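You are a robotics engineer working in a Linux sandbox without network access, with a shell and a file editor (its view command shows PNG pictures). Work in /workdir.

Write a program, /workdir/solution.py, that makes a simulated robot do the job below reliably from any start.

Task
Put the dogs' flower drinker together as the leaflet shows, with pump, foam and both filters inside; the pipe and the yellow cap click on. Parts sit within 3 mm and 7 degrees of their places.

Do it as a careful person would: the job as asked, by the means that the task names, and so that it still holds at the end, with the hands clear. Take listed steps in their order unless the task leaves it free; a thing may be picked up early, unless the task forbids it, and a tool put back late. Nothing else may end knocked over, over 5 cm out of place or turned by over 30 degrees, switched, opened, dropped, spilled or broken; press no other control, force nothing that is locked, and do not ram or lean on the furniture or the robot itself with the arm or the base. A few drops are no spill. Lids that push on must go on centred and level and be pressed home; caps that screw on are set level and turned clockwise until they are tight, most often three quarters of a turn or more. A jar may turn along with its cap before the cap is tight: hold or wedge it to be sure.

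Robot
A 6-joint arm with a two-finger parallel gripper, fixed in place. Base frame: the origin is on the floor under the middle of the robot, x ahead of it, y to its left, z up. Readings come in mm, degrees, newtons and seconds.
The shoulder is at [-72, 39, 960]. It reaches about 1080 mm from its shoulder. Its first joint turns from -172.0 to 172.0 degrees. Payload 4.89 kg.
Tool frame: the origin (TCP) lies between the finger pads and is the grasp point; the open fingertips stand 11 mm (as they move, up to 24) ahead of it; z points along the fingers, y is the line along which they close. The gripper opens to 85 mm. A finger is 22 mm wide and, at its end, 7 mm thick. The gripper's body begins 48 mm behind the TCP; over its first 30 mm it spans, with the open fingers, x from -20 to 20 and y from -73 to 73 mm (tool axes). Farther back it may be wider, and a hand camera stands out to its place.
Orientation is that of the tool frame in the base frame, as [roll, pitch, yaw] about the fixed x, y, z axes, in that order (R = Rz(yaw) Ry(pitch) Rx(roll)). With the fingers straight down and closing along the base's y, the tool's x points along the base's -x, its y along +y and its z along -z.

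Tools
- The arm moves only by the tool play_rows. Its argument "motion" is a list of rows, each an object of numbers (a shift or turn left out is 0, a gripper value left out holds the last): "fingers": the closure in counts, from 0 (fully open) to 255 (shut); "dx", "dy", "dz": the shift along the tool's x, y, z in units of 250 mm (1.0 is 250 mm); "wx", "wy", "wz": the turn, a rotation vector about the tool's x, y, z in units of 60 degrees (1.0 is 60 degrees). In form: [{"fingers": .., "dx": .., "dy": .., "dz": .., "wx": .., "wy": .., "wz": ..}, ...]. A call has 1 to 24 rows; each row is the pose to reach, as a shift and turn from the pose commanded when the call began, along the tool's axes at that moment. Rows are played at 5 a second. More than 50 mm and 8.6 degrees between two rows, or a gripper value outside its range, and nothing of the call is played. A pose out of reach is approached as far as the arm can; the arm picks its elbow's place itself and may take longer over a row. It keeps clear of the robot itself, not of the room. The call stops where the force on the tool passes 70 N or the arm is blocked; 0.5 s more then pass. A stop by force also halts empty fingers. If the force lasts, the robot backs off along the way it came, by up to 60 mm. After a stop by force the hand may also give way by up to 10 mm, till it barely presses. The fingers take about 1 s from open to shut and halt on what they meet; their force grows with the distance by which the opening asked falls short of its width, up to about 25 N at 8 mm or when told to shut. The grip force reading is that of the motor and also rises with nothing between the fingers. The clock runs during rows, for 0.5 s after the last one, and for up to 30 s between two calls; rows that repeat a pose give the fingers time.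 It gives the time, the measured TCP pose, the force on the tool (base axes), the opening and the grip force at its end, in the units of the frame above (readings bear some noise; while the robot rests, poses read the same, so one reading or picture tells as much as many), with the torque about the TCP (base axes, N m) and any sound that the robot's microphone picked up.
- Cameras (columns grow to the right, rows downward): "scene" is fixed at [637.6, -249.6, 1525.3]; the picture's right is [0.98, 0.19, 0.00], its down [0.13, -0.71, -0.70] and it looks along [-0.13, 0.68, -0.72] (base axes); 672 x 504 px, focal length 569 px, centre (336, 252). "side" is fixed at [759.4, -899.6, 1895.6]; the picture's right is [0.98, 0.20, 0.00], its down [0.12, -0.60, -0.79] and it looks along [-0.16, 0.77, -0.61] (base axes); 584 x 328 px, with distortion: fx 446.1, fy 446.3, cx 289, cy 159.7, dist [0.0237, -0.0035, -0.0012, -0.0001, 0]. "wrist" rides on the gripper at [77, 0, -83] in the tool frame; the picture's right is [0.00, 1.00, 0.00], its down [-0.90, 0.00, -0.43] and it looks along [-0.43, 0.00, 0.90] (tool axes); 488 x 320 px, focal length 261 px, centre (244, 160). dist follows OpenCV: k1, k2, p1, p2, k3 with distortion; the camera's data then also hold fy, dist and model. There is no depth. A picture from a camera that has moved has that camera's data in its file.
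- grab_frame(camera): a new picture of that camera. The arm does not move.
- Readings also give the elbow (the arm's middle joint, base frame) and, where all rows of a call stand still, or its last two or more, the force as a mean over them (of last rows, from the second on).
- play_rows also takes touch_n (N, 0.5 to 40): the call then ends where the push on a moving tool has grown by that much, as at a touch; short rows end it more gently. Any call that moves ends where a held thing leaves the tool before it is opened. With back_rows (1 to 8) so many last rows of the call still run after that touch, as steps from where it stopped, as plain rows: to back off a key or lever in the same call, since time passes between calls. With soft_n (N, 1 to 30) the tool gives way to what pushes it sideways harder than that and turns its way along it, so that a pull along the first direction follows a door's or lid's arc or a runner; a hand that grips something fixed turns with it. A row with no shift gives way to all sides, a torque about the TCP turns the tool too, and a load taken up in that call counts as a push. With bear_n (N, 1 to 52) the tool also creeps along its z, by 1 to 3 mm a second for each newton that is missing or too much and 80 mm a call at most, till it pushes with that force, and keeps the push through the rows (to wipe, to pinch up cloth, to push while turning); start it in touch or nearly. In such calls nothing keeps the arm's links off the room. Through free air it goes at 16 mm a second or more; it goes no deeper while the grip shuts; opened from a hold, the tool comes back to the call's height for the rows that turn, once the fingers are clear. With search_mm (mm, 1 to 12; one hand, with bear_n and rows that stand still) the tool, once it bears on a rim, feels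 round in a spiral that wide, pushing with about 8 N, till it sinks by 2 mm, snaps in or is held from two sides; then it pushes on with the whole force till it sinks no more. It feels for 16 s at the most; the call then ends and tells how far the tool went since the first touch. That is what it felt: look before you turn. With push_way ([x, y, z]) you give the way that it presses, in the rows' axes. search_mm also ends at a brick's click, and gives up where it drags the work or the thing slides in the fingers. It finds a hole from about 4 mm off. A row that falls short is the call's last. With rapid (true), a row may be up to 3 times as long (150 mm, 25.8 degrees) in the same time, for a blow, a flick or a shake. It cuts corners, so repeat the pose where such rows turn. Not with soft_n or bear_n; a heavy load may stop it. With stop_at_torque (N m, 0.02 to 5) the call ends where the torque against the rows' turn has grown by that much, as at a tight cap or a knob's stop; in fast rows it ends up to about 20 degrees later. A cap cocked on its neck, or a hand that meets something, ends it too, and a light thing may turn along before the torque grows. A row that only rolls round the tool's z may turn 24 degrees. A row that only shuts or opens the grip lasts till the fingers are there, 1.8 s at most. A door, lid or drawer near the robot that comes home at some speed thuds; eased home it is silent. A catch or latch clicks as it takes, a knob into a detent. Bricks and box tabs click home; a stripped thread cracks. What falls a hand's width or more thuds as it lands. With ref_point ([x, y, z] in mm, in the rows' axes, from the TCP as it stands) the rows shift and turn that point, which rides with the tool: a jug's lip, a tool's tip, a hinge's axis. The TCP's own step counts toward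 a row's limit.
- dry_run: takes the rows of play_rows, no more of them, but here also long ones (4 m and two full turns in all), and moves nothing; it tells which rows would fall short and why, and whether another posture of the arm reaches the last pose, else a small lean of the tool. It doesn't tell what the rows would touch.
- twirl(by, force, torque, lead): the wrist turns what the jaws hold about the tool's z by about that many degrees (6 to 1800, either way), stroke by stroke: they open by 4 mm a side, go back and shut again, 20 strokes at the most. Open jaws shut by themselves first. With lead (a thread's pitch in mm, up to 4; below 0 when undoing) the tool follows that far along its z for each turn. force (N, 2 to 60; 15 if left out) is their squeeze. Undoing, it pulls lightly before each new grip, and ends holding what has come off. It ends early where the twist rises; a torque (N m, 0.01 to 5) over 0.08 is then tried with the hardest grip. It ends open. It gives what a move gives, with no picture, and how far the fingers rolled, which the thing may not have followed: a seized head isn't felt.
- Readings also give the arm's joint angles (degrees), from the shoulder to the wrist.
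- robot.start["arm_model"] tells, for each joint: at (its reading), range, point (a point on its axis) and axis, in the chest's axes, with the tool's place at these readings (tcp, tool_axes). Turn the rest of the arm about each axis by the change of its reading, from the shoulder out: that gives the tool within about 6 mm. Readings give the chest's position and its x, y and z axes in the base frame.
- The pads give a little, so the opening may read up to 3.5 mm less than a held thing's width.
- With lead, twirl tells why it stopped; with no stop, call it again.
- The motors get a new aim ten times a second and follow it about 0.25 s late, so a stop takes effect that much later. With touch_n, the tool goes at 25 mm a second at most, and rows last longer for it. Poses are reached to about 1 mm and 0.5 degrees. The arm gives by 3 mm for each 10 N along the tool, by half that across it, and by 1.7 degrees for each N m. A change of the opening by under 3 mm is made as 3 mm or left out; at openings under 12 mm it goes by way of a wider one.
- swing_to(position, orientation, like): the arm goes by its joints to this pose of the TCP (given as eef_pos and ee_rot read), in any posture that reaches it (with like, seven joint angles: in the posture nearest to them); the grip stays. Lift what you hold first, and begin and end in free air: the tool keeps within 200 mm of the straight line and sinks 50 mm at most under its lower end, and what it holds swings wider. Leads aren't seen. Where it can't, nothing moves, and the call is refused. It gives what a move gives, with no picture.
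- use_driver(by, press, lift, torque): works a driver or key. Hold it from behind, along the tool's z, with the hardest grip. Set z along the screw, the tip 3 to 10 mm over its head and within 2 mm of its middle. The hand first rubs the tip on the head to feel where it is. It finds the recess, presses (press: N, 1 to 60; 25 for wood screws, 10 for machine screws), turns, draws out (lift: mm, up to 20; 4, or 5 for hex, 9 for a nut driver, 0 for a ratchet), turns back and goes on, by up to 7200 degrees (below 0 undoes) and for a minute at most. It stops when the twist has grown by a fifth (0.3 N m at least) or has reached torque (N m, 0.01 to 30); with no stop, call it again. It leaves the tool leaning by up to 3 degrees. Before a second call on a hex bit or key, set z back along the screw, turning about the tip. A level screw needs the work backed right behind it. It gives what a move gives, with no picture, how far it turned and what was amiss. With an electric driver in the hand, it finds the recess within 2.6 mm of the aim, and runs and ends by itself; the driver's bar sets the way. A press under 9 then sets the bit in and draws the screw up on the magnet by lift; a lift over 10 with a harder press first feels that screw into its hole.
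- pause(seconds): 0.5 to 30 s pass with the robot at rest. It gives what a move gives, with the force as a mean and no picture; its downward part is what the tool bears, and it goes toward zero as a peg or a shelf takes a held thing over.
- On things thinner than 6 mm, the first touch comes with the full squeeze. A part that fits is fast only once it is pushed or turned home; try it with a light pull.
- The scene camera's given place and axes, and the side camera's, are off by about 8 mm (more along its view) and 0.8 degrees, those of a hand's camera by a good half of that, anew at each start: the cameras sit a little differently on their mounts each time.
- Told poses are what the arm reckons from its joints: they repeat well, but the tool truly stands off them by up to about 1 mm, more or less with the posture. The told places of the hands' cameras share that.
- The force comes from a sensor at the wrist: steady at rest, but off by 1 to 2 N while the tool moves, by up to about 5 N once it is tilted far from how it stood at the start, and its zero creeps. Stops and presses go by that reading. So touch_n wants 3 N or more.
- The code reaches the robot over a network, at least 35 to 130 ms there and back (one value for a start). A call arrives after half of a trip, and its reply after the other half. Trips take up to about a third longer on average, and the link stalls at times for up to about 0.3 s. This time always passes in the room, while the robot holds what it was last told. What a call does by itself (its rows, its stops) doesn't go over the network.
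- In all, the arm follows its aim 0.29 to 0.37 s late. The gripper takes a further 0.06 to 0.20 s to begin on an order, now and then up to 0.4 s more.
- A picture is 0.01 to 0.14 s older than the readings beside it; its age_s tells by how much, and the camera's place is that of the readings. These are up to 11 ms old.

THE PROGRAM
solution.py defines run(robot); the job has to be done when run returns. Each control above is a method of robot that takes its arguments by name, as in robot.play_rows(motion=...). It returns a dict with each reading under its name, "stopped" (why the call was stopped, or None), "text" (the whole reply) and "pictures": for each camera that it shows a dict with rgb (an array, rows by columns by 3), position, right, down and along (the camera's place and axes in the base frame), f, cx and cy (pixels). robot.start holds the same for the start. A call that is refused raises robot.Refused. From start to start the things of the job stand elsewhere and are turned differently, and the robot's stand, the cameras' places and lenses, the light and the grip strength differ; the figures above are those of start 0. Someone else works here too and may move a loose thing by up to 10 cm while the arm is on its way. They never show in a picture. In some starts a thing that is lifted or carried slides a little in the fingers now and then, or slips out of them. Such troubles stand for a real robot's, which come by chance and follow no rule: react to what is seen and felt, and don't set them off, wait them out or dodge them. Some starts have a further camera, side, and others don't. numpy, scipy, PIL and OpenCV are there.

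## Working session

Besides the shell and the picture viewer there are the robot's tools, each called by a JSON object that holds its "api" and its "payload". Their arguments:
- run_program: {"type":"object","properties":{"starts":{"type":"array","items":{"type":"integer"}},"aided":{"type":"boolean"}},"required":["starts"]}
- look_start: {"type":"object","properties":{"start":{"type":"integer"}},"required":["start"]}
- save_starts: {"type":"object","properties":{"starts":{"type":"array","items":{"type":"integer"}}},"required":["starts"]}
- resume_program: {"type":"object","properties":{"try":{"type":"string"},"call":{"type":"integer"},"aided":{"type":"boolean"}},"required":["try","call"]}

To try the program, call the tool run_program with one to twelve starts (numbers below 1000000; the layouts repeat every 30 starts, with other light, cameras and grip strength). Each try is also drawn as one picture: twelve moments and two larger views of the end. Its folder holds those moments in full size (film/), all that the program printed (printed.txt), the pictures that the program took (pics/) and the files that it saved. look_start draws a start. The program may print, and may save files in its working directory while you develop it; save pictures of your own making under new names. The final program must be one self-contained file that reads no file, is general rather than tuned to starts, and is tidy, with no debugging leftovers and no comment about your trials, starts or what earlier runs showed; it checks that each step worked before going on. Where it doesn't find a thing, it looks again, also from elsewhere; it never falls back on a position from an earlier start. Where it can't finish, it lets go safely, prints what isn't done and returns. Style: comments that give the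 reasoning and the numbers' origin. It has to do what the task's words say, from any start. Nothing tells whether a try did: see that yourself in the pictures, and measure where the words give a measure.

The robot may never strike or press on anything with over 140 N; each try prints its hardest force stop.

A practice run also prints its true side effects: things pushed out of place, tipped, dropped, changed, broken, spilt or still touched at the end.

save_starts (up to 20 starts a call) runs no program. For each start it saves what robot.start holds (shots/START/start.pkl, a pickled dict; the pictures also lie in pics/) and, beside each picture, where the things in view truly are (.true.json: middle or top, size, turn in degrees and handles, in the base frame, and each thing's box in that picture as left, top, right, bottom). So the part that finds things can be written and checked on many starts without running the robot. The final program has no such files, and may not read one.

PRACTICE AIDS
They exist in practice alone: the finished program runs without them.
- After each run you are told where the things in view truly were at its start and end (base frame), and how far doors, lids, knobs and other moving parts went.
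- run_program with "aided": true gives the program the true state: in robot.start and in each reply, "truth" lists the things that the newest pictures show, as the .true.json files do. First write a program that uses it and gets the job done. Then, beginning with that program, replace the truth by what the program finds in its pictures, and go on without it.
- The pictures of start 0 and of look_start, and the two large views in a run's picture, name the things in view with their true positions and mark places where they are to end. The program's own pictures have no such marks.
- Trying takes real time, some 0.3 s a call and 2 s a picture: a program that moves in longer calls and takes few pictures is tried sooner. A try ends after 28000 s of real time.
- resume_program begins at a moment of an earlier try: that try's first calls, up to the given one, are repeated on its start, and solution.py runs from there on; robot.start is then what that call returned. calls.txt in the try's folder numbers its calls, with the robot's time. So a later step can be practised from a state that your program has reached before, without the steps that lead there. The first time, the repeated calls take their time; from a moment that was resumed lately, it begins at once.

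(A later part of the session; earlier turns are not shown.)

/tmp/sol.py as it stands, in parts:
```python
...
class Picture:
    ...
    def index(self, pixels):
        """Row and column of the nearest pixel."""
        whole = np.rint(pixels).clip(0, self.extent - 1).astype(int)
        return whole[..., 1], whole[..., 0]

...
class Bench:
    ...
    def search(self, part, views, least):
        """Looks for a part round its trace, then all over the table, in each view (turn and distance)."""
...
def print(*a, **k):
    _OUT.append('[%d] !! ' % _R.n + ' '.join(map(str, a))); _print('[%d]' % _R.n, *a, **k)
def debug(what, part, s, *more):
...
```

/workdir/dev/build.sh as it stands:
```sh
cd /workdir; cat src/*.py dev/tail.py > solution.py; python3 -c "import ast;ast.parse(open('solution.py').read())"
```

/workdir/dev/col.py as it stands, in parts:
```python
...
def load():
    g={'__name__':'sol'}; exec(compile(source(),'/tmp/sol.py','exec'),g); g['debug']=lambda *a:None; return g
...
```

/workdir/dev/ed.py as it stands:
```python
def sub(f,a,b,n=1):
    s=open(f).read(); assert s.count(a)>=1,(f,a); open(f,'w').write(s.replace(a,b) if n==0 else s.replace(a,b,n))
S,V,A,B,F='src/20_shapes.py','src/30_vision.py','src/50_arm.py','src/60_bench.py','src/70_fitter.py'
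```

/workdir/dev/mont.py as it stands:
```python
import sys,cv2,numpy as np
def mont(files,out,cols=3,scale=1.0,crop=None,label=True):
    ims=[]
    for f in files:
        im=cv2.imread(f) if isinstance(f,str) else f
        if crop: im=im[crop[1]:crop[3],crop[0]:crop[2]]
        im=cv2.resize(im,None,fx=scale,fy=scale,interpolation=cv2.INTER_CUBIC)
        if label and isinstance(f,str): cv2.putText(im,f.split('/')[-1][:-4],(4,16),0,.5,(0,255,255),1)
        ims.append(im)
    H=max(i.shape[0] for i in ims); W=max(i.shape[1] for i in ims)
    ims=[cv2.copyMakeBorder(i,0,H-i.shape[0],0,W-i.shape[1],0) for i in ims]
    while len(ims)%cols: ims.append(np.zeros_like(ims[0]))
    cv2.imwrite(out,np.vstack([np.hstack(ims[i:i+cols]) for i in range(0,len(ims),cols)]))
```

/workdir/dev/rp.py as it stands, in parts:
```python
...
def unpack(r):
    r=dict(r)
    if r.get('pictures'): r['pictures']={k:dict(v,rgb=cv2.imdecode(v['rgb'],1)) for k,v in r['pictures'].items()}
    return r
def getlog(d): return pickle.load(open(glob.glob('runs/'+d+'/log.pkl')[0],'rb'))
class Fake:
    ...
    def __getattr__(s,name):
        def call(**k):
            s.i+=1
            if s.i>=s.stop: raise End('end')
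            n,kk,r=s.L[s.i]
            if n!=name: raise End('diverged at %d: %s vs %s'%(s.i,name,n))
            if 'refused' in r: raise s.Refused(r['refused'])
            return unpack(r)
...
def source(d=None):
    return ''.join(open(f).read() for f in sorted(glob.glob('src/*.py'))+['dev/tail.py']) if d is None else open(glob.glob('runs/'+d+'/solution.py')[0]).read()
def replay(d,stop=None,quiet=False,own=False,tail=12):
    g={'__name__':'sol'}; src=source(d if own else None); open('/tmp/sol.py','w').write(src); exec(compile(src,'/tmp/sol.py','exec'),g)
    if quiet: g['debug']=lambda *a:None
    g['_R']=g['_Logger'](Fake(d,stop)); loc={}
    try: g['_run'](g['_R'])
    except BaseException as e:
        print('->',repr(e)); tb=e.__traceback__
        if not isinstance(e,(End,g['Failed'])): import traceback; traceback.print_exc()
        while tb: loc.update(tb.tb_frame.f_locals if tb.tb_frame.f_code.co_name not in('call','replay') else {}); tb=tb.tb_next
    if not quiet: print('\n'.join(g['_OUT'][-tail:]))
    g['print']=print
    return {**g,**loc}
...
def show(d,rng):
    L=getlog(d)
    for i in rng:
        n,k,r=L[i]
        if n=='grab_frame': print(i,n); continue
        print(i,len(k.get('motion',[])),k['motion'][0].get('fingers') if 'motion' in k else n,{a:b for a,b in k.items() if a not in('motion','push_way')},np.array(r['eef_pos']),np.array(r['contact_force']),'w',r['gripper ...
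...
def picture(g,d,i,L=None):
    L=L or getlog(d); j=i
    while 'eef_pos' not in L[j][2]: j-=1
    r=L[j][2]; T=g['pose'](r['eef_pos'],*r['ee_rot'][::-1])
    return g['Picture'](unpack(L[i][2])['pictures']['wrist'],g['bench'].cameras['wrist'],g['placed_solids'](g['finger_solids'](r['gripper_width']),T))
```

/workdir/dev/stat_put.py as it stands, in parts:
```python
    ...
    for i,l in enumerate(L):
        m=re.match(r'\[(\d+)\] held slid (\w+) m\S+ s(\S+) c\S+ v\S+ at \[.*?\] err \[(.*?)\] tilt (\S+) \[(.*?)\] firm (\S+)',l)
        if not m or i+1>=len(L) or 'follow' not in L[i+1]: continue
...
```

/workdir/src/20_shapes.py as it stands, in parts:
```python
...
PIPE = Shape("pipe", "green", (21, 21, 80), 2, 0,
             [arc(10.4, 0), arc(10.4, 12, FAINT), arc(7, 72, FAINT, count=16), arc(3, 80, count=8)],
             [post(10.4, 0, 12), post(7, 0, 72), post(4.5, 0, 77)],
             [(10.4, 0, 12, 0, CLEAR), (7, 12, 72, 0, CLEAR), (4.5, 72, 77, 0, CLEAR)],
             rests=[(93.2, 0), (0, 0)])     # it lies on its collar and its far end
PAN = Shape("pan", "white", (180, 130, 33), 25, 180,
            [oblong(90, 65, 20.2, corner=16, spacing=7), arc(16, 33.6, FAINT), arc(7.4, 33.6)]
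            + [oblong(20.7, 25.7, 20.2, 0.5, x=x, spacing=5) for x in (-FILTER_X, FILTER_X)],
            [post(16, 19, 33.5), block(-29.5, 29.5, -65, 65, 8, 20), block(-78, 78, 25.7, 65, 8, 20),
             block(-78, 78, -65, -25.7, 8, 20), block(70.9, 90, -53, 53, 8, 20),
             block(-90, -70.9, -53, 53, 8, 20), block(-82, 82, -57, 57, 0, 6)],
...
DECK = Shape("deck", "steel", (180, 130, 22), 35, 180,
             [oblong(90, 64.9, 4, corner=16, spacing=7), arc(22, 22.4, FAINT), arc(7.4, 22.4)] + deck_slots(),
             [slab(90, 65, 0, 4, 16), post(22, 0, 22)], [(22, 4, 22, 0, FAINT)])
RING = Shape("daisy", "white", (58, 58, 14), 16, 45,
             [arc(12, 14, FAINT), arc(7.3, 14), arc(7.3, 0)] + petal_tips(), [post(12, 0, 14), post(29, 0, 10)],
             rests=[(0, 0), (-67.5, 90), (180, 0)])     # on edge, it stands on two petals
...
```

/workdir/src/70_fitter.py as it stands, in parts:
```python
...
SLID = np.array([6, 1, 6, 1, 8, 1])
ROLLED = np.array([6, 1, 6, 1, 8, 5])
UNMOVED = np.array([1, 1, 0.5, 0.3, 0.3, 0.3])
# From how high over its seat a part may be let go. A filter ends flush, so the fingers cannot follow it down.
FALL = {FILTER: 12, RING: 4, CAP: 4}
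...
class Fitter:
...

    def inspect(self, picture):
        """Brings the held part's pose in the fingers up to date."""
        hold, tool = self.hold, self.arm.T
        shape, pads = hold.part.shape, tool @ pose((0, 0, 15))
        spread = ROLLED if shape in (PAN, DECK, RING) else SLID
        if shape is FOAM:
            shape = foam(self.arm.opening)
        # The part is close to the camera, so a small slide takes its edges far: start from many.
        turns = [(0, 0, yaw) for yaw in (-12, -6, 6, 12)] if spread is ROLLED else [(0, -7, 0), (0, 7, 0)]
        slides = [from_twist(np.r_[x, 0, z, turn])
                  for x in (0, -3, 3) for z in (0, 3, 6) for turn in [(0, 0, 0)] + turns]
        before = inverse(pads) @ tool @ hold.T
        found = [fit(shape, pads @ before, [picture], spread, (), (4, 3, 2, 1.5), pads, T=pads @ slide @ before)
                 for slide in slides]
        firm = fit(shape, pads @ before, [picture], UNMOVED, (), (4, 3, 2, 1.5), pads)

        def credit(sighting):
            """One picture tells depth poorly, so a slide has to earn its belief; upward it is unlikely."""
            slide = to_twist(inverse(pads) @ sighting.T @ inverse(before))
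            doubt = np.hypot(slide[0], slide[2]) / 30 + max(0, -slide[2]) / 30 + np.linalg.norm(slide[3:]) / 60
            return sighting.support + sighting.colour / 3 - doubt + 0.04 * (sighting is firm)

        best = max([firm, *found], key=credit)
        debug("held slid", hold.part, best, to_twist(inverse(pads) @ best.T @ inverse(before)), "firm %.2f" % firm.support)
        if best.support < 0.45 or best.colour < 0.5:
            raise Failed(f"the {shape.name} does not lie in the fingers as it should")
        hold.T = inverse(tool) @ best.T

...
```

{"api": "run_program", "payload": {"starts": [69,70,71], "aided": true}}

```text
start 69: the program ran to its end; ended at 788 s after 371 calls; force stops 0; side effects: none; picture: runs/038_start69/film.png
truly, at the start (base frame, mm): drinker basin middle [567.0, 423.0, 771.0], turned -171.0 degrees; drinker pump middle [259.0, 584.0, 764.0], turned -25.0 degrees; filter foam middle [330.0, 494.0, 759.0], turned 137.0 degrees; filter pan middle [368.0, 629.0, 760.0], turned -39.0 degrees; charcoal filter middle [618.0, 193.0, 751.0], turned -50.0 degrees; charcoal filter middle [711.0, 189.0, 751.0], turned -158.0 degrees; drinking deck middle [813.0, 232.0, 755.0], turned -50.0 degrees; daisy ring middle [652.0, 128.0, 751.0], turned 142.0 degrees; riser pipe middle [371.0, 441.0, 753.0], turned 54.0 degrees; spout cap middle [747.0, 86.0, 752.0], turned -66.0 degrees; drinker parts tray middle [755.0, 184.0, 746.0], turned -50.0 degrees
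truly, at the end (base frame, mm): drinker basin middle [499.0, 357.0, 771.0], turned -177.0 degrees; drinker pump middle [506.0, 357.0, 768.0], turned -177.0 degrees; filter foam middle [556.0, 361.0, 763.0], turned 3.0 degrees; filter pan middle [498.0, 357.0, 810.0], turned 3.0 degrees; charcoal filter middle [448.0, 354.0, 806.0], turned 4.0 degrees; charcoal filter middle [548.0, 359.0, 806.0], turned -177.0 degrees; drinking deck middle [498.0, 357.0, 825.0], turned 2.0 degrees; daisy ring middle [498.0, 357.0, 843.0], turned 95.0 degrees; riser pipe middle [498.0, 357.0, 818.0], turned -168.0 degrees; spout cap middle [498.0, 357.0, 859.0], turned -128.0 degrees; drinker leaflet middle [736.0, 600.0, 873.0], turned -45.0 degrees; drinker parts tray middle [330.0, 582.0, 748.0], turned -39.0 degrees; drinker parts tray middle [755.0, 184.0, 746.0], turned -50.0 degrees
[9] Looking again: the basin is not where it was.
[55] pushed foam to [54.1 23.9 23.1]
[142] pushed pump to [ 55.4 -11.4  23.2]
[295] pushed daisy to [  -1.2 -101.5    6.7]
[345] pushed cap to [-0.4 81.4  9.6]
[371] The drinker is put together.
[371] cpu 159 calls 371

start 70: the program ran to its end; ended at 720 s after 355 calls; force stops 0; side effects: none; picture: runs/038_start70/film.png
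truly, at the start (base frame, mm): drinker basin middle [561.0, 425.0, 771.0], turned 29.0 degrees; drinker pump middle [332.0, 526.0, 764.0], turned -32.0 degrees; filter foam middle [315.0, 608.0, 759.0], turned -128.0 degrees; filter pan middle [405.0, 665.0, 760.0], turned -37.0 degrees; charcoal filter middle [680.0, 225.0, 751.0], turned -179.0 degrees; charcoal filter middle [759.0, 190.0, 751.0], turned -70.0 degrees; drinking deck middle [838.0, 268.0, 755.0], turned -49.0 degrees; daisy ring middle [798.0, 133.0, 751.0], turned -49.0 degrees; riser pipe middle [367.0, 578.0, 753.0], turned 154.0 degrees; spout cap middle [754.0, 352.0, 752.0], turned 87.0 degrees; drinker parts tray middle [369.0, 617.0, 748.0], turned -37.0 degrees; teal t-shirt middle [168.0, 870.0, 786.0], its own corners (two of the hem, then the upper outer ends) [[207.0, 770.0, 742.0], [198.0, 806.0, 741.0], [264.0, 830.0, 770.0], [254.0, 820.0, 744.0]], the middle of its top edge [142.0, 927.0, 819.0], 13% lying open
truly, at the end (base frame, mm): drinker basin middle [561.0, 425.0, 771.0], turned 29.0 degrees; drinker pump middle [554.0, 421.0, 768.0], turned 29.0 degrees; filter foam middle [510.0, 398.0, 763.0], turned -151.0 degrees; filter pan middle [561.0, 425.0, 810.0], turned -151.0 degrees; charcoal filter middle [604.0, 449.0, 806.0], turned -151.0 degrees; charcoal filter middle [517.0, 401.0, 806.0], turned 29.0 degrees; drinking deck middle [561.0, 425.0, 825.0], turned 29.0 degrees; daisy ring middle [561.0, 425.0, 843.0], turned 119.0 degrees; riser pipe middle [561.0, 425.0, 818.0], turned -153.0 degrees; spout cap middle [561.0, 425.0, 859.0], turned -150.0 degrees; drinker leaflet middle [798.0, 632.0, 873.0], turned -51.0 degrees; drinker parts tray middle [369.0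, 617.0, 748.0], turned -37.0 degrees; drinker parts tray middle [782.0, 219.0, 746.0], turned -49.0 degrees
[48] pushed foam to [53.5 15.2 23.8]
[94] pushed pump to [ 60.6 -33.   25.6]
[266] pushed daisy to [  2.6 -98.1   6.1]
[289] Trying again: the daisy does not sit right.
[328] pushed cap to [ 0.8 80.5  8. ]
[355] The drinker is put together.
[355] cpu 97 calls 355

start 71: the program ran to its end; ended at 594 s after 308 calls; force stops 0; side effects: none; picture: runs/038_start71/film.png
truly, at the start (base frame, mm): drinker basin middle [648.0, 383.0, 771.0], turned -121.0 degrees; drinker pump middle [351.0, 532.0, 764.0], turned -177.0 degrees; filter foam middle [409.0, 485.0, 759.0], turned 167.0 degrees; filter pan middle [466.0, 597.0, 760.0], turned -36.0 degrees; charcoal filter middle [730.0, 212.0, 751.0], turned 83.0 degrees; charcoal filter middle [745.0, 121.0, 751.0], turned -52.0 degrees; drinking deck middle [896.0, 211.0, 755.0], turned -52.0 degrees; daisy ring middle [849.0, 78.0, 751.0], turned -52.0 degrees; riser pipe middle [510.0, 457.0, 753.0], turned 63.0 degrees; spout cap middle [801.0, 142.0, 752.0], turned 76.0 degrees; drinker parts tray middle [431.0, 549.0, 748.0], turned -36.0 degrees
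truly, at the end (base frame, mm): drinker basin middle [648.0, 383.0, 771.0], turned -121.0 degrees; drinker pump middle [652.0, 390.0, 768.0], turned -121.0 degrees; filter foam middle [677.0, 433.0, 763.0], turned 59.0 degrees; filter pan middle [649.0, 383.0, 810.0], turned -121.0 degrees; charcoal filter middle [623.0, 340.0, 806.0], turned 59.0 degrees; charcoal filter middle [675.0, 426.0, 806.0], turned 59.0 degrees; drinking deck middle [649.0, 383.0, 825.0], turned 58.0 degrees; daisy ring middle [648.0, 383.0, 843.0], turned -32.0 degrees; riser pipe middle [648.0, 383.0, 818.0], turned -171.0 degrees; spout cap middle [648.0, 383.0, 859.0], turned 179.0 degrees; drinker leaflet middle [787.0, 663.0, 873.0], turned -40.0 degrees; drinker parts tray middle [431.0, 549.0, 748.0], turned -36.0 degrees; drinker parts tray middle [838.0, 165.0, 746.0], turned -52.0 degrees
[48] pushed foam to [49.5 17.6 22.7]
[94] pushed pump to [ 62.5 -31.5  25.2]
[236] cannot set up daisy
[281] pushed cap to [ 0.  81.6  7. ]
[308] The drinker is put together.
[308] cpu 62 calls 308
```

```bash
cd /workdir; export OMP_NUM_THREADS=1; python3 dev/judge.py 038; for s in 69 70 71; do echo == $s; grep "drag\|!!\|>>\|grip \(pump\|foam\)\|down pipe\|seated \(foam\|pump\)" runs/038_start$s/debug.txt | cut -c1-150; done; echo; awk -F'[][]' '$2>=55 && $2<=142' runs/038_start69/debug.txt | cut -c1-150; awk -F'[][]' '$2>=266 && $2<=312' runs/038_start70/debug.txt | cut -c1-170
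```

```text
038_start69 8 foam 1.2/0/0 pump 1.1/0/0 pipe 1.0/0/0 pan 1.0/0/0 filter 1.3/0/0 deck 1.0/1/0 ring 1.0/2/0 cap 1.0/0/0
038_start70 8 foam 1.1/0/0 pump 0.1/0/0 pipe 0.0/0/0 pan 0.0/0/0 filter 0.4/0/0 deck 0.0/0/0 ring 0.0/0/0 cap 0.0/0/0
038_start71 8 foam 0.9/0/0 pump 0.2/0/0 pipe 0.0/0/0 pan 1.0/0/0 filter 1.1/0/0 deck 1.0/1/0 ring 0.0/1/0 cap 0.0/0/0
== 69
[9] !! Looking again: the basin is not where it was.
[32] grip foam 28.9 [137.5   0.   -0. ] [ 0.4 -0.   0.4] 0.0
[55] !! pushed foam to [54.1 23.9 23.1]
[57] drag foam [11.2 22.3  0. ] [45. -0.  0.]
[69] drag foam [ 6.7 13.4  0. ] [45. -0.  0.]
[76] drag foam [-1.5 25.   0. ] [45. -0.  0.]
[93] grip foam 28.9 [ 4.  0. -0.] [-0.2 -0.   0.1] 15.0
[108] seated foam m0.92 s0.92 c1.35 v1.00 at [555.7 362.7 763.6] err [-0.3  1.7  0.6] tilt 0/1 [-0.7 -0.4  0.2 -0.4  0.9 -0.1]
[115] grip pump 48.1 [65.3  0.  -0. ] [0.2 0.6 0.6] 30.0
[142] !! pushed pump to [ 55.4 -11.4  23.2]
[149] grip pump 48.1 [ 3.5  0.  -0. ] [-0.2 -0.1 -0.1] 60.0
[162] grip pump 35.9 [135.   0.  -0.] [0.8 0.3 0. ] 0.0
[175] seated pump m0.89 s0.89 c1.43 v1.00 at [506.8 359.3 763.7] err [-0.2  1.3 -4.3] tilt 0/1 [-0.7  0.1  0.3 -0.5  0.7  0.1]
[188] down pipe [-6.   0.1 -5.7 -0.1 -0.1 -0.2] 0.5  True
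[190] down pipe [-4.8  0.1 -7.3  0.1  0.3  0.3] 0.7  True
[192] down pipe [-0.9  0.4  1.3 -0.1 -0.3 -0.2] 2.0  True
[295] !! pushed daisy to [  -1.2 -101.5    6.7]
[345] !! pushed cap to [-0.4 81.4  9.6]
[371] !! The drinker is put together.
[371] !! cpu 159 calls 371
== 70
[24] grip foam 28.9 [52.  11.9 -0.5] [0.3 0.8 1. ] 10.0
[48] !! pushed foam to [53.5 15.2 23.8]
[55] grip foam 28.9 [29.3  0.  -0. ] [0.1 0.1 0.6] 22.0
[70] seated foam m0.94 s0.94 c1.40 v1.00 at [510.3 399.  762.4] err [ 0.3  1.  -0.6] tilt 0/2 [-0.5  1.1  0.3  1.8 -0.6  0.5]
[77] grip pump 48.1 [58.2  0.   0. ] [ 0.2 -0.  -0.8] 30.0
[94] !! pushed pump to [ 60.6 -33.   25.6]
[97] drag pump [-21.4  12.9   0. ] [30.  0.  0.]
[109] drag pump [-21.4  12.9   0. ] [30.  0.  0.]
[120] drag pump [-21.4  12.9   0. ] [45. -0.  0.]
[131] grip pump 35.9 [-61.   0.   0.] [ 0.   0.6 -0.5] 45.0
[144] seated pump m0.92 s0.92 c1.41 v1.00 at [554.5 423.3 762.5] err [-0.5  1.3 -5.5] tilt 0/1 [ 0.4  0.5  0.4  0.9  0.1 -0. ]
[158] down pipe [-6.3  0.5 -6.1 -0.1  0.   0.2] 4.4  True
[160] down pipe [-5.3 -0.6 -7.1  0.  -0.2 -0.3] 4.8  True
[162] down pipe [-1.2 -0.3  1.   0.   0.   0.1] 4.9  True
[266] !! pushed daisy to [  2.6 -98.1   6.1]
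[289] !! Trying again: the daisy does not sit right.
[328] !! pushed cap to [ 0.8 80.5  8. ]
[355] !! The drinker is put together.
[355] !! cpu 97 calls 355
== 71
[24] grip foam 28.4 [-12.5   0.   -0. ] [ 0.1 -0.5 -0. ] 0.0
[48] !! pushed foam to [49.5 17.6 22.7]
[55] grip foam 28.4 [60.6  0.   0. ] [0.5 0.4 0.3] 49.0
[70] seated foam m0.91 s0.91 c1.31 v1.00 at [678.3 432.4 763.1] err [ 1.3 -0.6  0.1] tilt 0/3 [-1.3  0.6  0.3  1.6  1.9  0.3]
[77] grip pump 47.9 [94.  0.  0.] [ 0.4 -0.6 -0.3] 30.0
[94] !! pushed pump to [ 62.5 -31.5  25.2]
[97] drag pump [21.8 12.3  0. ] [30.  0.  0.]
[108] grip pump 36.0 [149.8   0.    0. ] [ 0.  -0.1 -0. ] 45.0
[121] seated pump m0.97 s0.97 c1.43 v1.00 at [652.4 389.3 763.3] err [ 0.4 -0.7 -4.7] tilt 0/1 [-0.2  0.1  0.6 -0.1  0.9  0.2]
[134] down pipe [-5.8 -0.5 -5.4 -0.  -0.   0.4] 1.6  True
[136] down pipe [-4.8  0.2 -6.7 -0.1 -0.  -0.3] 1.7  True
[138] down pipe [-6.7 -0.  -4.6 -0.1 -0.3 -0.3] 1.3  True
[140] down pipe [-5.1 -1.9 -6.5  0.3  0.1  0.2] 2.2  True
[142] down pipe [-5.8  1.4 -6.   0.2 -0.   0.2] 1.6  True
[144] down pipe [-5.9 -1.5 -5.5 -0.3 -0.2 -0.2] 1.4  True
[146] down pipe [-6.4  0.9 -5.   0.  -0.   0.2] 1.0  True
[148] down pipe [-3.7 -0.  -7.5 -0.   0.3  0.2] 1.1  True
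[150] down pipe [-2.1 -0.1  3.1  0.3 -0.2 -0.2] 1.9  True
[236] !! cannot set up daisy
[281] !! pushed cap to [ 0.  81.6  7. ]
[308] !! The drinker is put together.
[308] !! cpu 62 calls 308

[55] examine foam m0.86 s0.87 c1.36 v1.00 at [446.  332.  763.5] err [-1.   2.   0.5] tilt 0/2
[55] !! pushed foam to [54.1 23.9 23.1]
[57] close foam m1.00 s1.00 c1.43 v1.00 at [445.5 331.8 765.6] err [-1.5  1.8  2.6] tilt 0/1
[57] drag foam [11.2 22.3  0. ] [45. -0.  0.]
[64] close foam m0.48 s0.53 c0.92 v1.00 at [450.4 347.1 765.2] err [-1.6 10.1  2.2] tilt 0/1
[67] examine above foam m0.96 s0.96 c1.40 v1.00 at [451.4 338.8 766. ] err [-0.6  1.8  3. ] tilt 0/1
[69] examine foam m0.84 s0.85 c1.40 v1.00 at [451.2 338.4 763.4] err [-0.8  1.4  0.4] tilt 0/2
[69] drag foam [ 6.7 13.4  0. ] [45. -0.  0.]
[76] close foam m0.99 s0.99 c1.43 v1.00 at [453.1 342.8 766.2] err [-0.9  2.8  3.2] tilt 0/5
[76] drag foam [-1.5 25.   0. ] [45. -0.  0.]
[83] close foam m0.26 s0.48 c0.54 v1.00 at [453.3 358.6 766.8] err [-1.7 12.6  3.8] tilt 0/5
[86] examine above foam m0.96 s0.96 c1.40 v1.00 at [454.3 349.  766.3] err [-0.7  3.   3.3] tilt 0/5
[88] examine foam m0.78 s0.78 c1.43 v1.00 at [452.8 348.2 763.3] err [-2.2  2.2  0.3] tilt 0/5
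[90] settle foam m0.97 s0.97 c1.38 v1.00 at [453.9 347.9 763.4] err [-1.1  1.9  0.4] tilt 0/0 free 0.79 [ 0.  -0.   0.1 -0.  -0.1  0. ] True
[93] grip foam 28.9 [ 4.  0. -0.] [-0.2 -0.   0.1] 15.0
[99] held slid foam m0.95 s0.95 c1.08 v0.86 at [554.8 363.5 839.1] err [-2.2  2.5  2.1] tilt 0/0 [ 1.1  1.3 -1.8  0.  -0.4 -0. ] firm 0.73
[99] follow basin m0.73 s0.92 c1.63 v0.59 at [497.5 359.4 771.4] err [-1.5  2.4  0.4] tilt 0/0 [ 1.1 -0.4  0.   0.   0.   0. ]
[101] down foam [ 0.3  0.1 -0.8  0.   0.2 -0.1] 0.2  True
[108] follow basin m0.89 s0.91 c1.72 v0.74 at [497.7 358.9 771.4] err [-1.3  1.9  0.4] tilt 0/0 [-0.1  0.4 -0.  -0.  -0.   0. ]
[108] rival foam m0.52 s0.52 c1.12 v1.00 at [555.5 363.3 762.9] err [-0.5  2.3 -0.1] tilt 0/21 [-5.6 -1.5  0.5 -2.3 20.7 -0.7]
[108] seated foam m0.92 s0.92 c1.35 v1.00 at [555.7 362.7 763.6] err [-0.3  1.7  0.6] tilt 0/1 [-0.7 -0.4  0.2 -0.4  0.9 -0.1]
[110] close pump m0.93 s0.93 c1.43 v1.00 at [258.  585.7 760.9] err [-1.   1.7 -3.1] tilt 0/1
[112] settle pump m0.94 s0.94 c1.43 v1.00 at [258.4 585.8 759.4] err [-0.6  1.8 -4.6] tilt 0/0 free 0.91 [ 0.1  0.3  0.8  1.  -0.5  0. ] True
[115] grip pump 48.1 [65.3  0.  -0. ] [0.2 0.6 0.6] 30.0
[124] close pump m0.89 s0.89 c1.43 v1.00 at [446.3 356.6 764.8] err [-0.7  1.6 -3.2] tilt 0/1
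[124] refresh pipe m0.87 s0.87 c1.26 v1.00 at [367.5 443.4 754.9] err [-0.5  0.4  2.9] tilt 93/93
[131] close pump
[134] examine above pump m0.70 s0.76 c1.43 v1.00 at [442.6 369.2 766.9] err [-1.4  3.2 -1.1] tilt 0/10
[136] examine pump m0.66 s0.72 c1.23 v1.00 at [442.8 367.2 762.9] err [-1.2  1.2 -5.1] tilt 0/2
[138] search pump m0.89 s0.99 c1.28 v1.00 at [443.4 366.7 767.5] err [-0.6  0.7 -0.5] tilt 0/4
[140] examine above pump m0.86 s0.98 c1.41 v1.00 at [442.8 367.  765.4] err [-1.2  1.  -2.6] tilt 0/1
[142] examine pump m0.78 s0.84 c1.10 v1.00 at [442.6 367.  763.6] err [-1.4  1.  -4.4] tilt 0/1
[142] follow basin m0.69 s0.82 c1.86 v0.63 at [498.6 358.8 771.4] err [-0.4  1.8  0.4] tilt 0/0 [-0.9  0.2 -0.  -0.   0.  -0.1]
[142] !! pushed pump to [ 55.4 -11.4  23.2]
[266] close daisy m1.00 s1.00 c1.17 v1.00 at [611.6 342.  745.2] err [-0.4  1.  -1.8] tilt 0/0
[266] !! pushed daisy to [  2.6 -98.1   6.1]
[268] close daisy m0.99 s0.99 c1.03 v1.00 at [611.9 342.  744.8] err [-0.1  1.  -2.2] tilt 0/1
[270] settle daisy m1.00 s1.00 c1.13 v1.00 at [612.  342.1 746.1] err [ 0.   1.1 -0.9] tilt 0/0 free 1.00 [-0.   0.  -0.1  0.2  0.1  0. ] True
[273] grip daisy 57.7 [97.2 20.  -0. ] [-0.1  0.2 -0.1] 20.0
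[277] held slid daisy m0.87 s0.87 c1.27 v0.98 at [561.6 427.7 884.8] err [ 0.6  1.7 -0.2] tilt 1/1 [-0.8  1.  -0.   0.1 -0.8 -0.3] firm 0.80
[277] follow deck m0.85 s0.97 c1.33 v0.66 at [560.9 425.9 824.1] err [-0.1  0.9 -0.9] tilt 0/0 [-0.8 -0.1  0.   0.  -0.  -0.2]
[279] down daisy [ -4.2   0.4 -13.5  -0.1   0.    0. ] 2.4  True
[281] down daisy [-2.4  0.2 -6.2  0.1 -0.3 -0.1] 2.2  True
[284] down daisy [ 0.1  0.1  2.6  0.4 -0.4  0.5] 3.5  True
[289] follow deck m0.95 s0.95 c1.43 v0.83 at [561.2 426.  824.1] err [ 0.2  1.  -0.9] tilt 0/0 [ 0.3 -0.1  0.   0.  -0.  -0.4]
[289] seated daisy m0.89 s0.89 c1.10 v1.00 at [561.4 426.  842.3] err [ 0.4  1.  -0.7] tilt 0/0 [ 0.2 -0.1  0.2 -0.2 -0.2  5.7]
[289] !! Trying again: the daisy does not sit right.
[291] close daisy m0.91 s0.91 c1.10 v1.00 at [561.5 425.7 841.9] err [ 0.5  0.7 -1.1] tilt 0/0
[293] settle daisy m0.86 s0.86 c1.10 v1.00 at [561.3 425.8 842.3] err [ 0.3  0.8 -0.7] tilt 0/0 free 0.88 [-0.  -0.  18.2 -0.1  0.4 -0. ] False
[296] grip daisy 57.7 [57.8 -0.4  0.1] [ 0.2 -0.5  0.2] 0.0
[302] follow deck m0.97 s0.97 c1.43 v0.82 at [561.  426.  824.1] err [-0.   1.  -0.9] tilt 0/0 [-0.2  0.1  0.   0.   0.  -0.4]
[302] seated daisy m0.88 s0.88 c1.10 v1.00 at [561.4 425.8 842.5] err [-0.6  0.8 -0.5] tilt 0/0 [ 0.3 -0.3  0.4 -0.3  0.2 -0.4]
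[304] close cap m0.97 s0.97 c1.43 v1.00 at [753.4 353.7 751.9] err [-0.6  1.7 -0.1] tilt 0/2
[306] settle cap m1.00 s1.00 c1.41 v1.00 at [753.8 353.3 751.6] err [-0.2  1.3 -0.4] tilt 0/0 free 0.98 [ 0.   0.3 -0.3  1.8 -0.2  0. ] True
[309] grip cap 22.9 [96.1 20.  -0. ] [-0.3  0.1 -0.3] 20
```

```bash
cd /workdir; export OMP_NUM_THREADS=1; for s in 69 70 71; do echo == $s; grep -A1 "held slid pipe" runs/038_start$s/debug.txt | cut -c1-170;  grep "\(settle\|grip\|push\|seated\) pipe" runs/038_start$s/debug.txt | cut -c1-170; done; python3 - <<'E'
import sys; sys.path[:0]=['dev']
from rp import *
show('038_start71',range(131,153))
E
```

```text
== 69
[186] held slid pipe m0.84 s0.84 c1.30 v0.83 at [499.5 361.2 859.8] err [ 0.5  3.2 -1.2] tilt 2/2 [-0.1  1.5  3.5  1.1  1.3 -1.6] firm 0.71
[186] follow basin m0.51 s0.72 c1.71 v0.53 at [496.4 358.5 771.4] err [-2.6  1.5  0.4] tilt 0/0 [ 1.9  0.4 -0.   0.  -0.   0.3]
[179] settle pipe m0.83 s0.83 c1.30 v1.00 at [367.3 444.8 753.2] err [-0.7  1.8  1.2] tilt 93/93 free 0.77 [ 1.7  0.   0.   0.  -3.1 -0. ] True
[182] grip pipe 14.1 [ 52.8 -48.2  -0. ] [0.  0.4 0.1] 0.0
[193] push pipe [ 0.4 -0.   2.7 -0.  -1.4 -0.4] 19.1 snap
[199] seated pipe m0.79 s0.79 c1.35 v0.90 at [497.5 359.7 818. ] err [-0.5  1.7  0. ] tilt 0/0 [ 0.4 -0.4 -0.4  0.2  0.2  0. ]
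== 70
[156] held slid pipe m0.83 s0.83 c1.18 v0.83 at [562.8 428.6 858.3] err [ 0.8  2.6 -1.7] tilt 1/1 [ 0.2  0.6  3.  -0.4  0.4  0.2] firm 0.77
[156] follow basin m0.55 s0.81 c2.08 v0.51 at [560.3 426.3 770.1] err [-0.7  1.3 -0.9] tilt 0/0 [-1.   0.  -0.  -0.   0.   0.3]
[148] settle pipe m0.88 s0.88 c1.32 v1.00 at [365.1 576.3 751.8] err [ 0.1  1.3 -0.2] tilt 93/93 free 0.87 [-0.3 -0.  -0.1 -0.  -1.4  0. ] True
[151] grip pipe 14.1 [152.9 -48.2   0. ] [-0.2  0.4 -0.8] 0.0
[163] push pipe [ 0.5 -0.5  3.2  0.1 -0.9  0.1] 18.2 snap
[169] seated pipe m0.78 s0.78 c1.34 v1.00 at [560.9 426.1 817.5] err [-0.1  1.1 -0.5] tilt 0/0 [-0.6 -0.3  0.4  0.1  0.3  0. ]
== 71
[132] held slid pipe m0.79 s0.79 c1.31 v0.83 at [652.  383.5 859.8] err [ 4.   0.5 -2.2] tilt 1/2 [-1.5 -1.3  4.2 -0.7  1.   1.2] firm 0.49
[132] follow basin m0.65 s0.85 c1.96 v0.58 at [647.8 381.6 770.8] err [-0.2 -1.4 -0.2] tilt 0/0 [ 1.  0. -0. -0. -0. -0.]
[125] settle pipe m0.79 s0.79 c1.32 v1.00 at [507.9 458.4 752.5] err [ 0.9 -0.6  0.5] tilt 93/93 free 0.82 [ 0.6  0.  -0.   0.  -1.6 -0. ] True
[128] grip pipe 14.0 [ 61.9 -48.2  -0. ] [ 0.1 -0.   0.2] 0.0
[151] push pipe [-1.1 -0.   4.5  0.3 -1.  -0.1] 16.3 snap
[157] seated pipe m0.84 s0.84 c1.31 v1.00 at [648.2 381.9 817.8] err [ 0.2 -1.1 -0.2] tilt 0/0 [ 0.6  0.2  0.  -0.3 -0.3  0. ]
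131 18 None {} [631.  372.6 887.2] [2.9 1.1 1.2] w 14.0 g 24.8 t 279.8  
132 grab_frame
133 1 None {} [626.1 371.  881.3] [2.9 1.4 0.6] w 14.0 g 25.3 t 281.2  
134 9 None {'touch_n': 6} [626.4 370.8 852.8] [3.1 1.6 1.6] w 14.0 g 25.2 t 283.4 stopped in row 8: the force on the tool changed by as much a 
135 3 None {} [624.6 371.  855.8] [3.  1.4 0.6] w 14.0 g 25.3 t 284.7  
136 8 None {'touch_n': 6} [624.6 370.6 852.9] [3.4 1.4 1.7] w 14.0 g 25.1 t 286.2 stopped in row 4: the force on the tool changed by as much a 
137 3 None {} [627.2 371.8 855.6] [2.3 0.8 0.8] w 14.0 g 25.4 t 287.6  
138 8 None {'touch_n': 6} [627.2 371.8 852.8] [3.2 0.8 1.3] w 14.0 g 25.3 t 289.1 stopped in row 5: the force on the tool changed by as much a 
139 3 None {} [626.2 369.3 855.8] [3.5 1.6 0.5] w 14.0 g 25.2 t 290.4  
140 8 None {'touch_n': 6} [626.  368.9 853. ] [3.2 1.5 2.2] w 14.0 g 25.3 t 291.9 stopped in row 4: the force on the tool changed by as much a 
141 3 None {} [625.1 372.8 855.6] [3.2 1.6 0.4] w 14.0 g 25.4 t 293.2  
142 8 None {'touch_n': 6} [625.1 372.2 853.1] [3.2 1.1 1.6] w 14.0 g 25.1 t 294.7 stopped in row 5: the force on the tool changed by as much a 
143 3 None {} [627.3 369.4 855.4] [2.8 1.4 0.5] w 14.0 g 25.9 t 296.1  
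144 8 None {'touch_n': 6} [626.9 369.9 852.9] [3.2 1.7 1.4] w 14.0 g 25.7 t 297.6 stopped in row 5: the force on the tool changed by as much a 
145 3 None {} [626.3 372.7 855.8] [ 3.7  1.3 -0.1] w 14.0 g 25.2 t 298.9  
146 8 None {'touch_n': 6} [626.3 372.4 852.9] [3.2 1.4 1. ] w 14.0 g 25.5 t 300.4 stopped in row 4: the force on the tool changed by as much a 
147 3 None {} [624.1 370.6 856. ] [2.9 1.6 0. ] w 14.0 g 25.5 t 301.7  
148 8 None {'touch_n': 6} [623.6 369.7 852.7] [2.9 1.3 1.1] w 14.0 g 25.0 t 303.3 stopped in row 5: the force on the tool changed by as much a 
149 3 None {} [628.3 372.6 855.3] [2.8 0.9 0.4] w 14.0 g 25.3 t 304.6  
150 7 None {'touch_n': 6} [629.4 372.7 844.2] [4.1 1.9 1.9] w 14.0 g 25.0 t 306.8 stopped in row 7: the force on the tool changed by as much a 
151 2 None {'touch_n': 20} [629.6 372.9 842.5] [ 3.6  2.2 16.3] w 14.0 g 25.7 t 307.9  snap
152 2 182.65895953757226 {} [629.6 372.9 842.7] [2.8 1.2 0.7] w 23.8 g 0.0 t 310.3  
```

```bash
cd /workdir; export OMP_NUM_THREADS=1; cat > dev/grab_held.py <<'E'
import sys,re,io,contextlib,os; sys.path[:0]=['dev']
from rp import *
os.makedirs('/tmp/held',exist_ok=True)
for f in sorted(glob.glob('runs/02[36]*/debug.txt')+glob.glob('runs/03[2348]*/debug.txt'))[int(sys.argv[1])::2]:
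    d=f.split('/')[1]; T=open(f).read().splitlines()
    k=[i for i,l in enumerate(T) if 'held slid pipe' in l and 'follow' in T[i+1]]
    if not k or os.path.exists('/tmp/held/'+d): continue
    n=int(T[k[0]][1:T[k[0]].index(']')]); berr=[float(x) for x in re.search(r'err \[(.*?)\]',T[k[0]+1])[1].split()]
    with contextlib.redirect_stdout(io.StringIO()): g=replay(d,stop=n,quiet=True,own=True)
    if g['_R'].n!=n or not g['fitter'].hold: print(d,'diverged'); continue
    r=getlog(d)[n][2]; t=[t for t in r['truth'] if t['name']=='riser pipe'][0]
    pickle.dump(dict(pic=unpack(r)['pictures']['wrist'],corr=g['bench'].cameras['wrist'].correction,gain=g['bench'].cameras['wrist'].gain,tool=g['arm'].T,opening=g['arm'].opening,holdT=g['fitter'].hold.T,true=np.array(t['centre'])+berr),open('/tmp/held/'+d,'wb')); print(d,flush=True)
E
ls runs/034_start68/; (timeout 570 python3 dev/grab_held.py 0 > /tmp/p1 2>&1 &  timeout 570 python3 dev/grab_held.py 1 > /tmp/p2 2>&1; wait); cat /tmp/p1 /tmp/p2 | tail -70 | tr '\n' ' '
```

```text
calls.txt
debug.txt
film
film.png
log.pkl
pics
printed.txt
solution.py
023_start30 023_start32 023_start34 023_start39 026_start33 026_start36 026_start41 026_start43 026_start45 026_start47 032_start218 032_start258 032_start47 032_start50 033_start223 033_start51 023_start31 023_start38 023_start40 026_start35 026_start37 026_start42 026_start44 026_start46 026_start48 032_start223 032_start36 032_start49 032_start71294 033_start36 033_start52 033_start54 
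```

```bash
cd /workdir; export OMP_NUM_THREADS=1; (timeout 570 python3 dev/grab_held.py 0 > /tmp/p1 2>&1 &  timeout 570 python3 dev/grab_held.py 1 > /tmp/p2 2>&1; wait); ls /tmp/held | wc -l
```

```text
50
```

```bash
cd /workdir; export OMP_NUM_THREADS=1; cat > dev/ev_held.py <<'E'
import sys,os,types; sys.path[:0]=['dev']
from rp import *
def ev(edit):
    src=source()
    for a,b in edit: assert a in src,a; src=src.replace(a,b)
    g={'__name__':'sol'}; exec(src,g); g['debug']=lambda *a:None; E={}
    for d in sorted(os.listdir('/tmp/held')):
        s=pickle.load(open('/tmp/held/'+d,'rb')); c=g['Camera'](); c.correction,c.gain=s['corr'],s['gain']
        p=g['Picture'](s['pic'],c,g['placed_solids'](g['finger_solids'](s['opening']),s['tool']))
        part=g['Part'](g['PIPE']); me=types.SimpleNamespace(hold=g['Hold'](part,None,s['holdT']),arm=types.SimpleNamespace(T=s['tool'],opening=s['opening']))
        try:
            if edit!=[('def inspect','def inspect')]: g['Fitter'].inspect(me,p)
        except g['Failed']: print(d,'failed'); continue
        e=g['apply'](s['tool']@me.hold.T,(0,0,40))-s['true']; u=s['tool'][:3,2]*(1,1,0); u/=np.linalg.norm(u)
        E[d]=(e@u,e@s['tool'][:3,1],e[2])
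    A=np.array(list(E.values())); h=np.hypot(A[:,0],A[:,1])
    print(edit[-1][1][-60:] if edit else 'now','\n   mean',A.mean(0).round(2),'sd',A.std(0).round(2),'p50/90/max',np.percentile(h,[50,90,100]).round(2),[(k[4:],np.round(v,1).tolist()) for k,v in E.items() if np.hypot(*v[:2])>2.6],flush=True)
np.set_printoptions(precision=2)
a="        spread = ROLLED if shape in (PAN, DECK, RING) else SLID\n"
V=[[],[('def inspect','def inspect')]]+[[(a,a+"        spread = np.array([6, 1, %s, 1, 8, 1])\n"%z)] for z in (1,0.5,0.25,0.1)]
for v in V[int(sys.argv[1])::2]: ev(v)
E
python3 dev/ev_held.py 0 > /tmp/p1 2>&1 & python3 dev/ev_held.py 1 > /tmp/p2 2>&1; wait; cat /tmp/p1 /tmp/p2
```

```text
now 
   mean [ 0.6 -0.   0.2] sd [1.4 0.7 0.8] p50/90/max [1.3 2.5 4.6] [('start49', [2.3, -2.5, -0.5]), ('start68', [4.0, -0.0, -1.5]), ('start69', [3.5, -0.2, -1.6]), ('start71', [4.6, -0.4, -2.0])]
NG) else SLID
        spread = np.array([6, 1, 1, 1, 8, 1])
 
   mean [ 0.1 -0.   0.4] sd [1.1 0.7 0.7] p50/90/max [1.3 1.9 3.4] [('start49', [2.3, -2.5, -0.5])]
 else SLID
        spread = np.array([6, 1, 0.25, 1, 8, 1])
 
   mean [ 0.1 -0.   0.5] sd [1.2 0.7 0.6] p50/90/max [1.  1.7 3.6] [('start36', [-2.7, -0.3, 1.5]), ('start49', [2.3, -2.5, -0.5]), ('start50', [-3.6, -0.1, 0.9])]
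def inspect 
   mean [ 0.7 -0.1  1.1] sd [1.2 1.1 1. ] p50/90/max [1.4 2.9 3.6] [('start40', [2.7, -1.0, 0.5]), ('start36', [-3.1, -1.1, 2.3]), ('start42', [2.0, -2.2, 2.2]), ('start223', [2.8, -0.6, 1.6]), ('start49', [2.2, -2.8, -0.8]), ('start223', [3.2, -1.3, 2.5])]
) else SLID
        spread = np.array([6, 1, 0.5, 1, 8, 1])
 
   mean [ 0.  -0.   0.5] sd [1.1 0.7 0.6] p50/90/max [1.  1.9 3.4] [('start36', [-2.7, -0.3, 1.5]), ('start49', [2.3, -2.5, -0.5]), ('start50', [-3.0, -0.1, 1.1])]
) else SLID
        spread = np.array([6, 1, 0.1, 1, 8, 1])
 
   mean [ 0.1 -0.   0.5] sd [1.1 0.7 0.6] p50/90/max [1.  1.7 3.6] [('start36', [-2.7, -0.3, 1.5]), ('start49', [2.3, -2.5, -0.5]), ('start50', [-3.6, -0.1, 1.1])]
```

```bash
cd /workdir; export OMP_NUM_THREADS=1; python3 - <<'E'
import sys; sys.path[:0]=['dev']
from ed import *
sub(F,'''        spread = ROLLED if shape in (PAN, DECK, RING) else SLID
''','''        spread = {PAN: ROLLED, DECK: ROLLED, RING: ROLLED, PIPE: SLID_ACROSS}.get(shape, SLID)
''')
sub(F,'''ROLLED = np.array([6, 1, 6, 1, 8, 5])
''','''ROLLED = np.array([6, 1, 6, 1, 8, 5])
SLID_ACROSS = np.array([6, 1, 1, 1, 8, 1])      # the pipe's shaded flanks would make it seem farther off
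''')
E
sh dev/build.sh; cat runs/0[2-9]*/debug.txt | grep "held slid deck" | cut -c1-150 | awk '{print}' | sed 's/at \[[^]]*\] //' | tail -26
```

```text
[162] held slid deck m0.84 s0.96 c1.43 v0.65 err [ 0.7 -1.2  0.5] tilt 0/0 [ 0.5 -1.1 -0.6  0.  -0.2 -0. ] firm 0.96
[164] held slid deck m0.85 s0.94 c1.40 v0.68 err [-0.3  0.4  0.8] tilt 0/0 [-0.5  0.4 -0.4 -0.  -0.1  0.2] firm 0.94
[162] held slid deck m0.69 s0.82 c1.43 v0.63 err [ 1.3 -0.2  0.2] tilt 0/0 [ 0.5 -0.9 -0.8  0.1 -0.1  0. ] firm 0.74
[187] held slid deck m0.77 s0.92 c1.43 v0.63 err [-0.1 -1.2  0.1] tilt 0/0 [ 0.5  0.4 -1.1 -0.3 -0.2 -0.1] firm 0.92
[167] held slid deck m0.69 s0.83 c1.43 v0.63 err [-2.2 -0.1 -0.1] tilt 0/0 [-2.1  1.2  0.1  0.1  0.3  0. ] firm 0.70
[169] held slid deck m0.74 s0.81 c1.41 v0.68 err [ 0.8  1.1 -0.3] tilt 0/0 [-0.5  0.7 -0.3  0.1 -0.3  0. ] firm 0.76
[165] held slid deck m0.68 s0.84 c1.40 v0.61 err [-0.7 -0.4  0.9] tilt 0/1 [-0.8 -0.7 -1.5 -0.  -0.5 -0.1] firm 0.75
[161] held slid deck m0.93 s0.98 c1.43 v0.71 err [-1.4 -1.   0.8] tilt 0/0 [-0.1 -0.2 -0.8 -0.1 -0.1 -0.1] firm 0.98
[157] held slid deck m0.80 s0.87 c1.43 v0.69 err [-1.6  0.2  0.6] tilt 0/0 [-0.4  0.5 -0.6 -0.  -0.1  0.2] firm 0.87
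[160] held slid deck m0.94 s0.94 c1.43 v0.75 err [-2.5  1.4 -0.5] tilt 0/0 [ 0.1 -0.3  0.3  0.3 -0.1 -0.1] firm 0.94
[150] held slid deck m0.87 s0.90 c1.43 v0.73 err [-1.   0.2  0.6] tilt 0/0 [ 0.2  0.3 -0.6 -0.1 -0.1 -0. ] firm 0.90
[186] held slid deck m0.72 s0.81 c1.43 v0.67 err [ 0.7 -0.3  0. ] tilt 0/0 [ 0.6 -0.8 -0.6 -0.1 -0.2 -0. ] firm 0.81
[163] held slid deck m0.72 s0.92 c1.43 v0.59 err [-0.8 -0.1  0.5] tilt 0/0 [-0.7 -1.1 -1.1  0.  -0.1  0.2] firm 0.92
[231] held slid deck m0.78 s0.85 c1.43 v0.68 err [ 0.6  0.7 -0.4] tilt 0/0 [ 0.1  0.  -0.4  0.  -0.1 -0.2] firm 0.85
[157] held slid deck m0.74 s0.86 c1.39 v0.65 err [ 0.3 -0.8 -0.2] tilt 0/0 [ 0.4 -1.1 -0.2 -0.1 -0.2  0.1] firm 0.86
[176] held slid deck m0.68 s0.75 c1.43 v0.68 err [-1.   0.3 -0.2] tilt 0/0 [-1.5  0.7 -0.7  0.1  0.2  0.1] firm 0.71
[170] held slid deck m0.68 s0.84 c1.43 v0.61 err [ 0.2  1.7 -0.1] tilt 0/0 [ 0.5  1.  -0.4 -0.1 -0.  -0.1] firm 0.84
[180] held slid deck m0.68 s0.79 c1.41 v0.65 err [ 0.8 -0.   0.4] tilt 0/0 [-0.2 -0.1 -0.6 -0.  -0.1  0. ] firm 0.79
[161] held slid deck m0.75 s0.81 c1.43 v0.70 err [ 0.2 -0.2  0.2] tilt 0/0 [ 1.3 -0.6 -1.1 -0.  -0.  -0.1] firm 0.81
[188] held slid deck m0.90 s1.00 c1.43 v0.68 err [-0.5 -2.3  0.7] tilt 0/0 [ 1.  -1.5 -1.1 -0.1 -0.1 -0.1] firm 1.00
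[165] held slid deck m0.67 s0.73 c1.43 v0.70 err [0.2 0.5 0.1] tilt 0/0 [-0.4  0.1  0.   0.1  0.  -0. ] firm 0.73
[154] held slid deck m0.83 s0.93 c1.43 v0.67 err [0.  0.1 0.9] tilt 0/0 [ 0.  -0.4 -0.8 -0.  -0.1 -0. ] firm 0.93
[171] held slid deck m0.74 s0.89 c1.43 v0.63 err [-1.7  0.   0.7] tilt 0/0 [-0.5  1.7 -0.8  0.1 -0.3 -0. ] firm 0.69
[266] held slid deck m0.71 s0.85 c1.43 v0.62 err [-1.5  1.4  1.2] tilt 0/0 [-0.4  0.9 -0.5  0.1 -0.3  0. ] firm 0.85
[238] held slid deck m0.83 s0.91 c1.43 v0.68 err [-0.2  1.9 -0.5] tilt 0/0 [-1.  -0.6 -0.7  0.3 -0.2  0.2] firm 0.89
[225] held slid deck m0.77 s0.89 c1.43 v0.65 err [ 1. -1.  0.] tilt 0/0 [ 1.5 -0.3 -0.6 -0.1 -0.1 -0. ] firm 0.89
```

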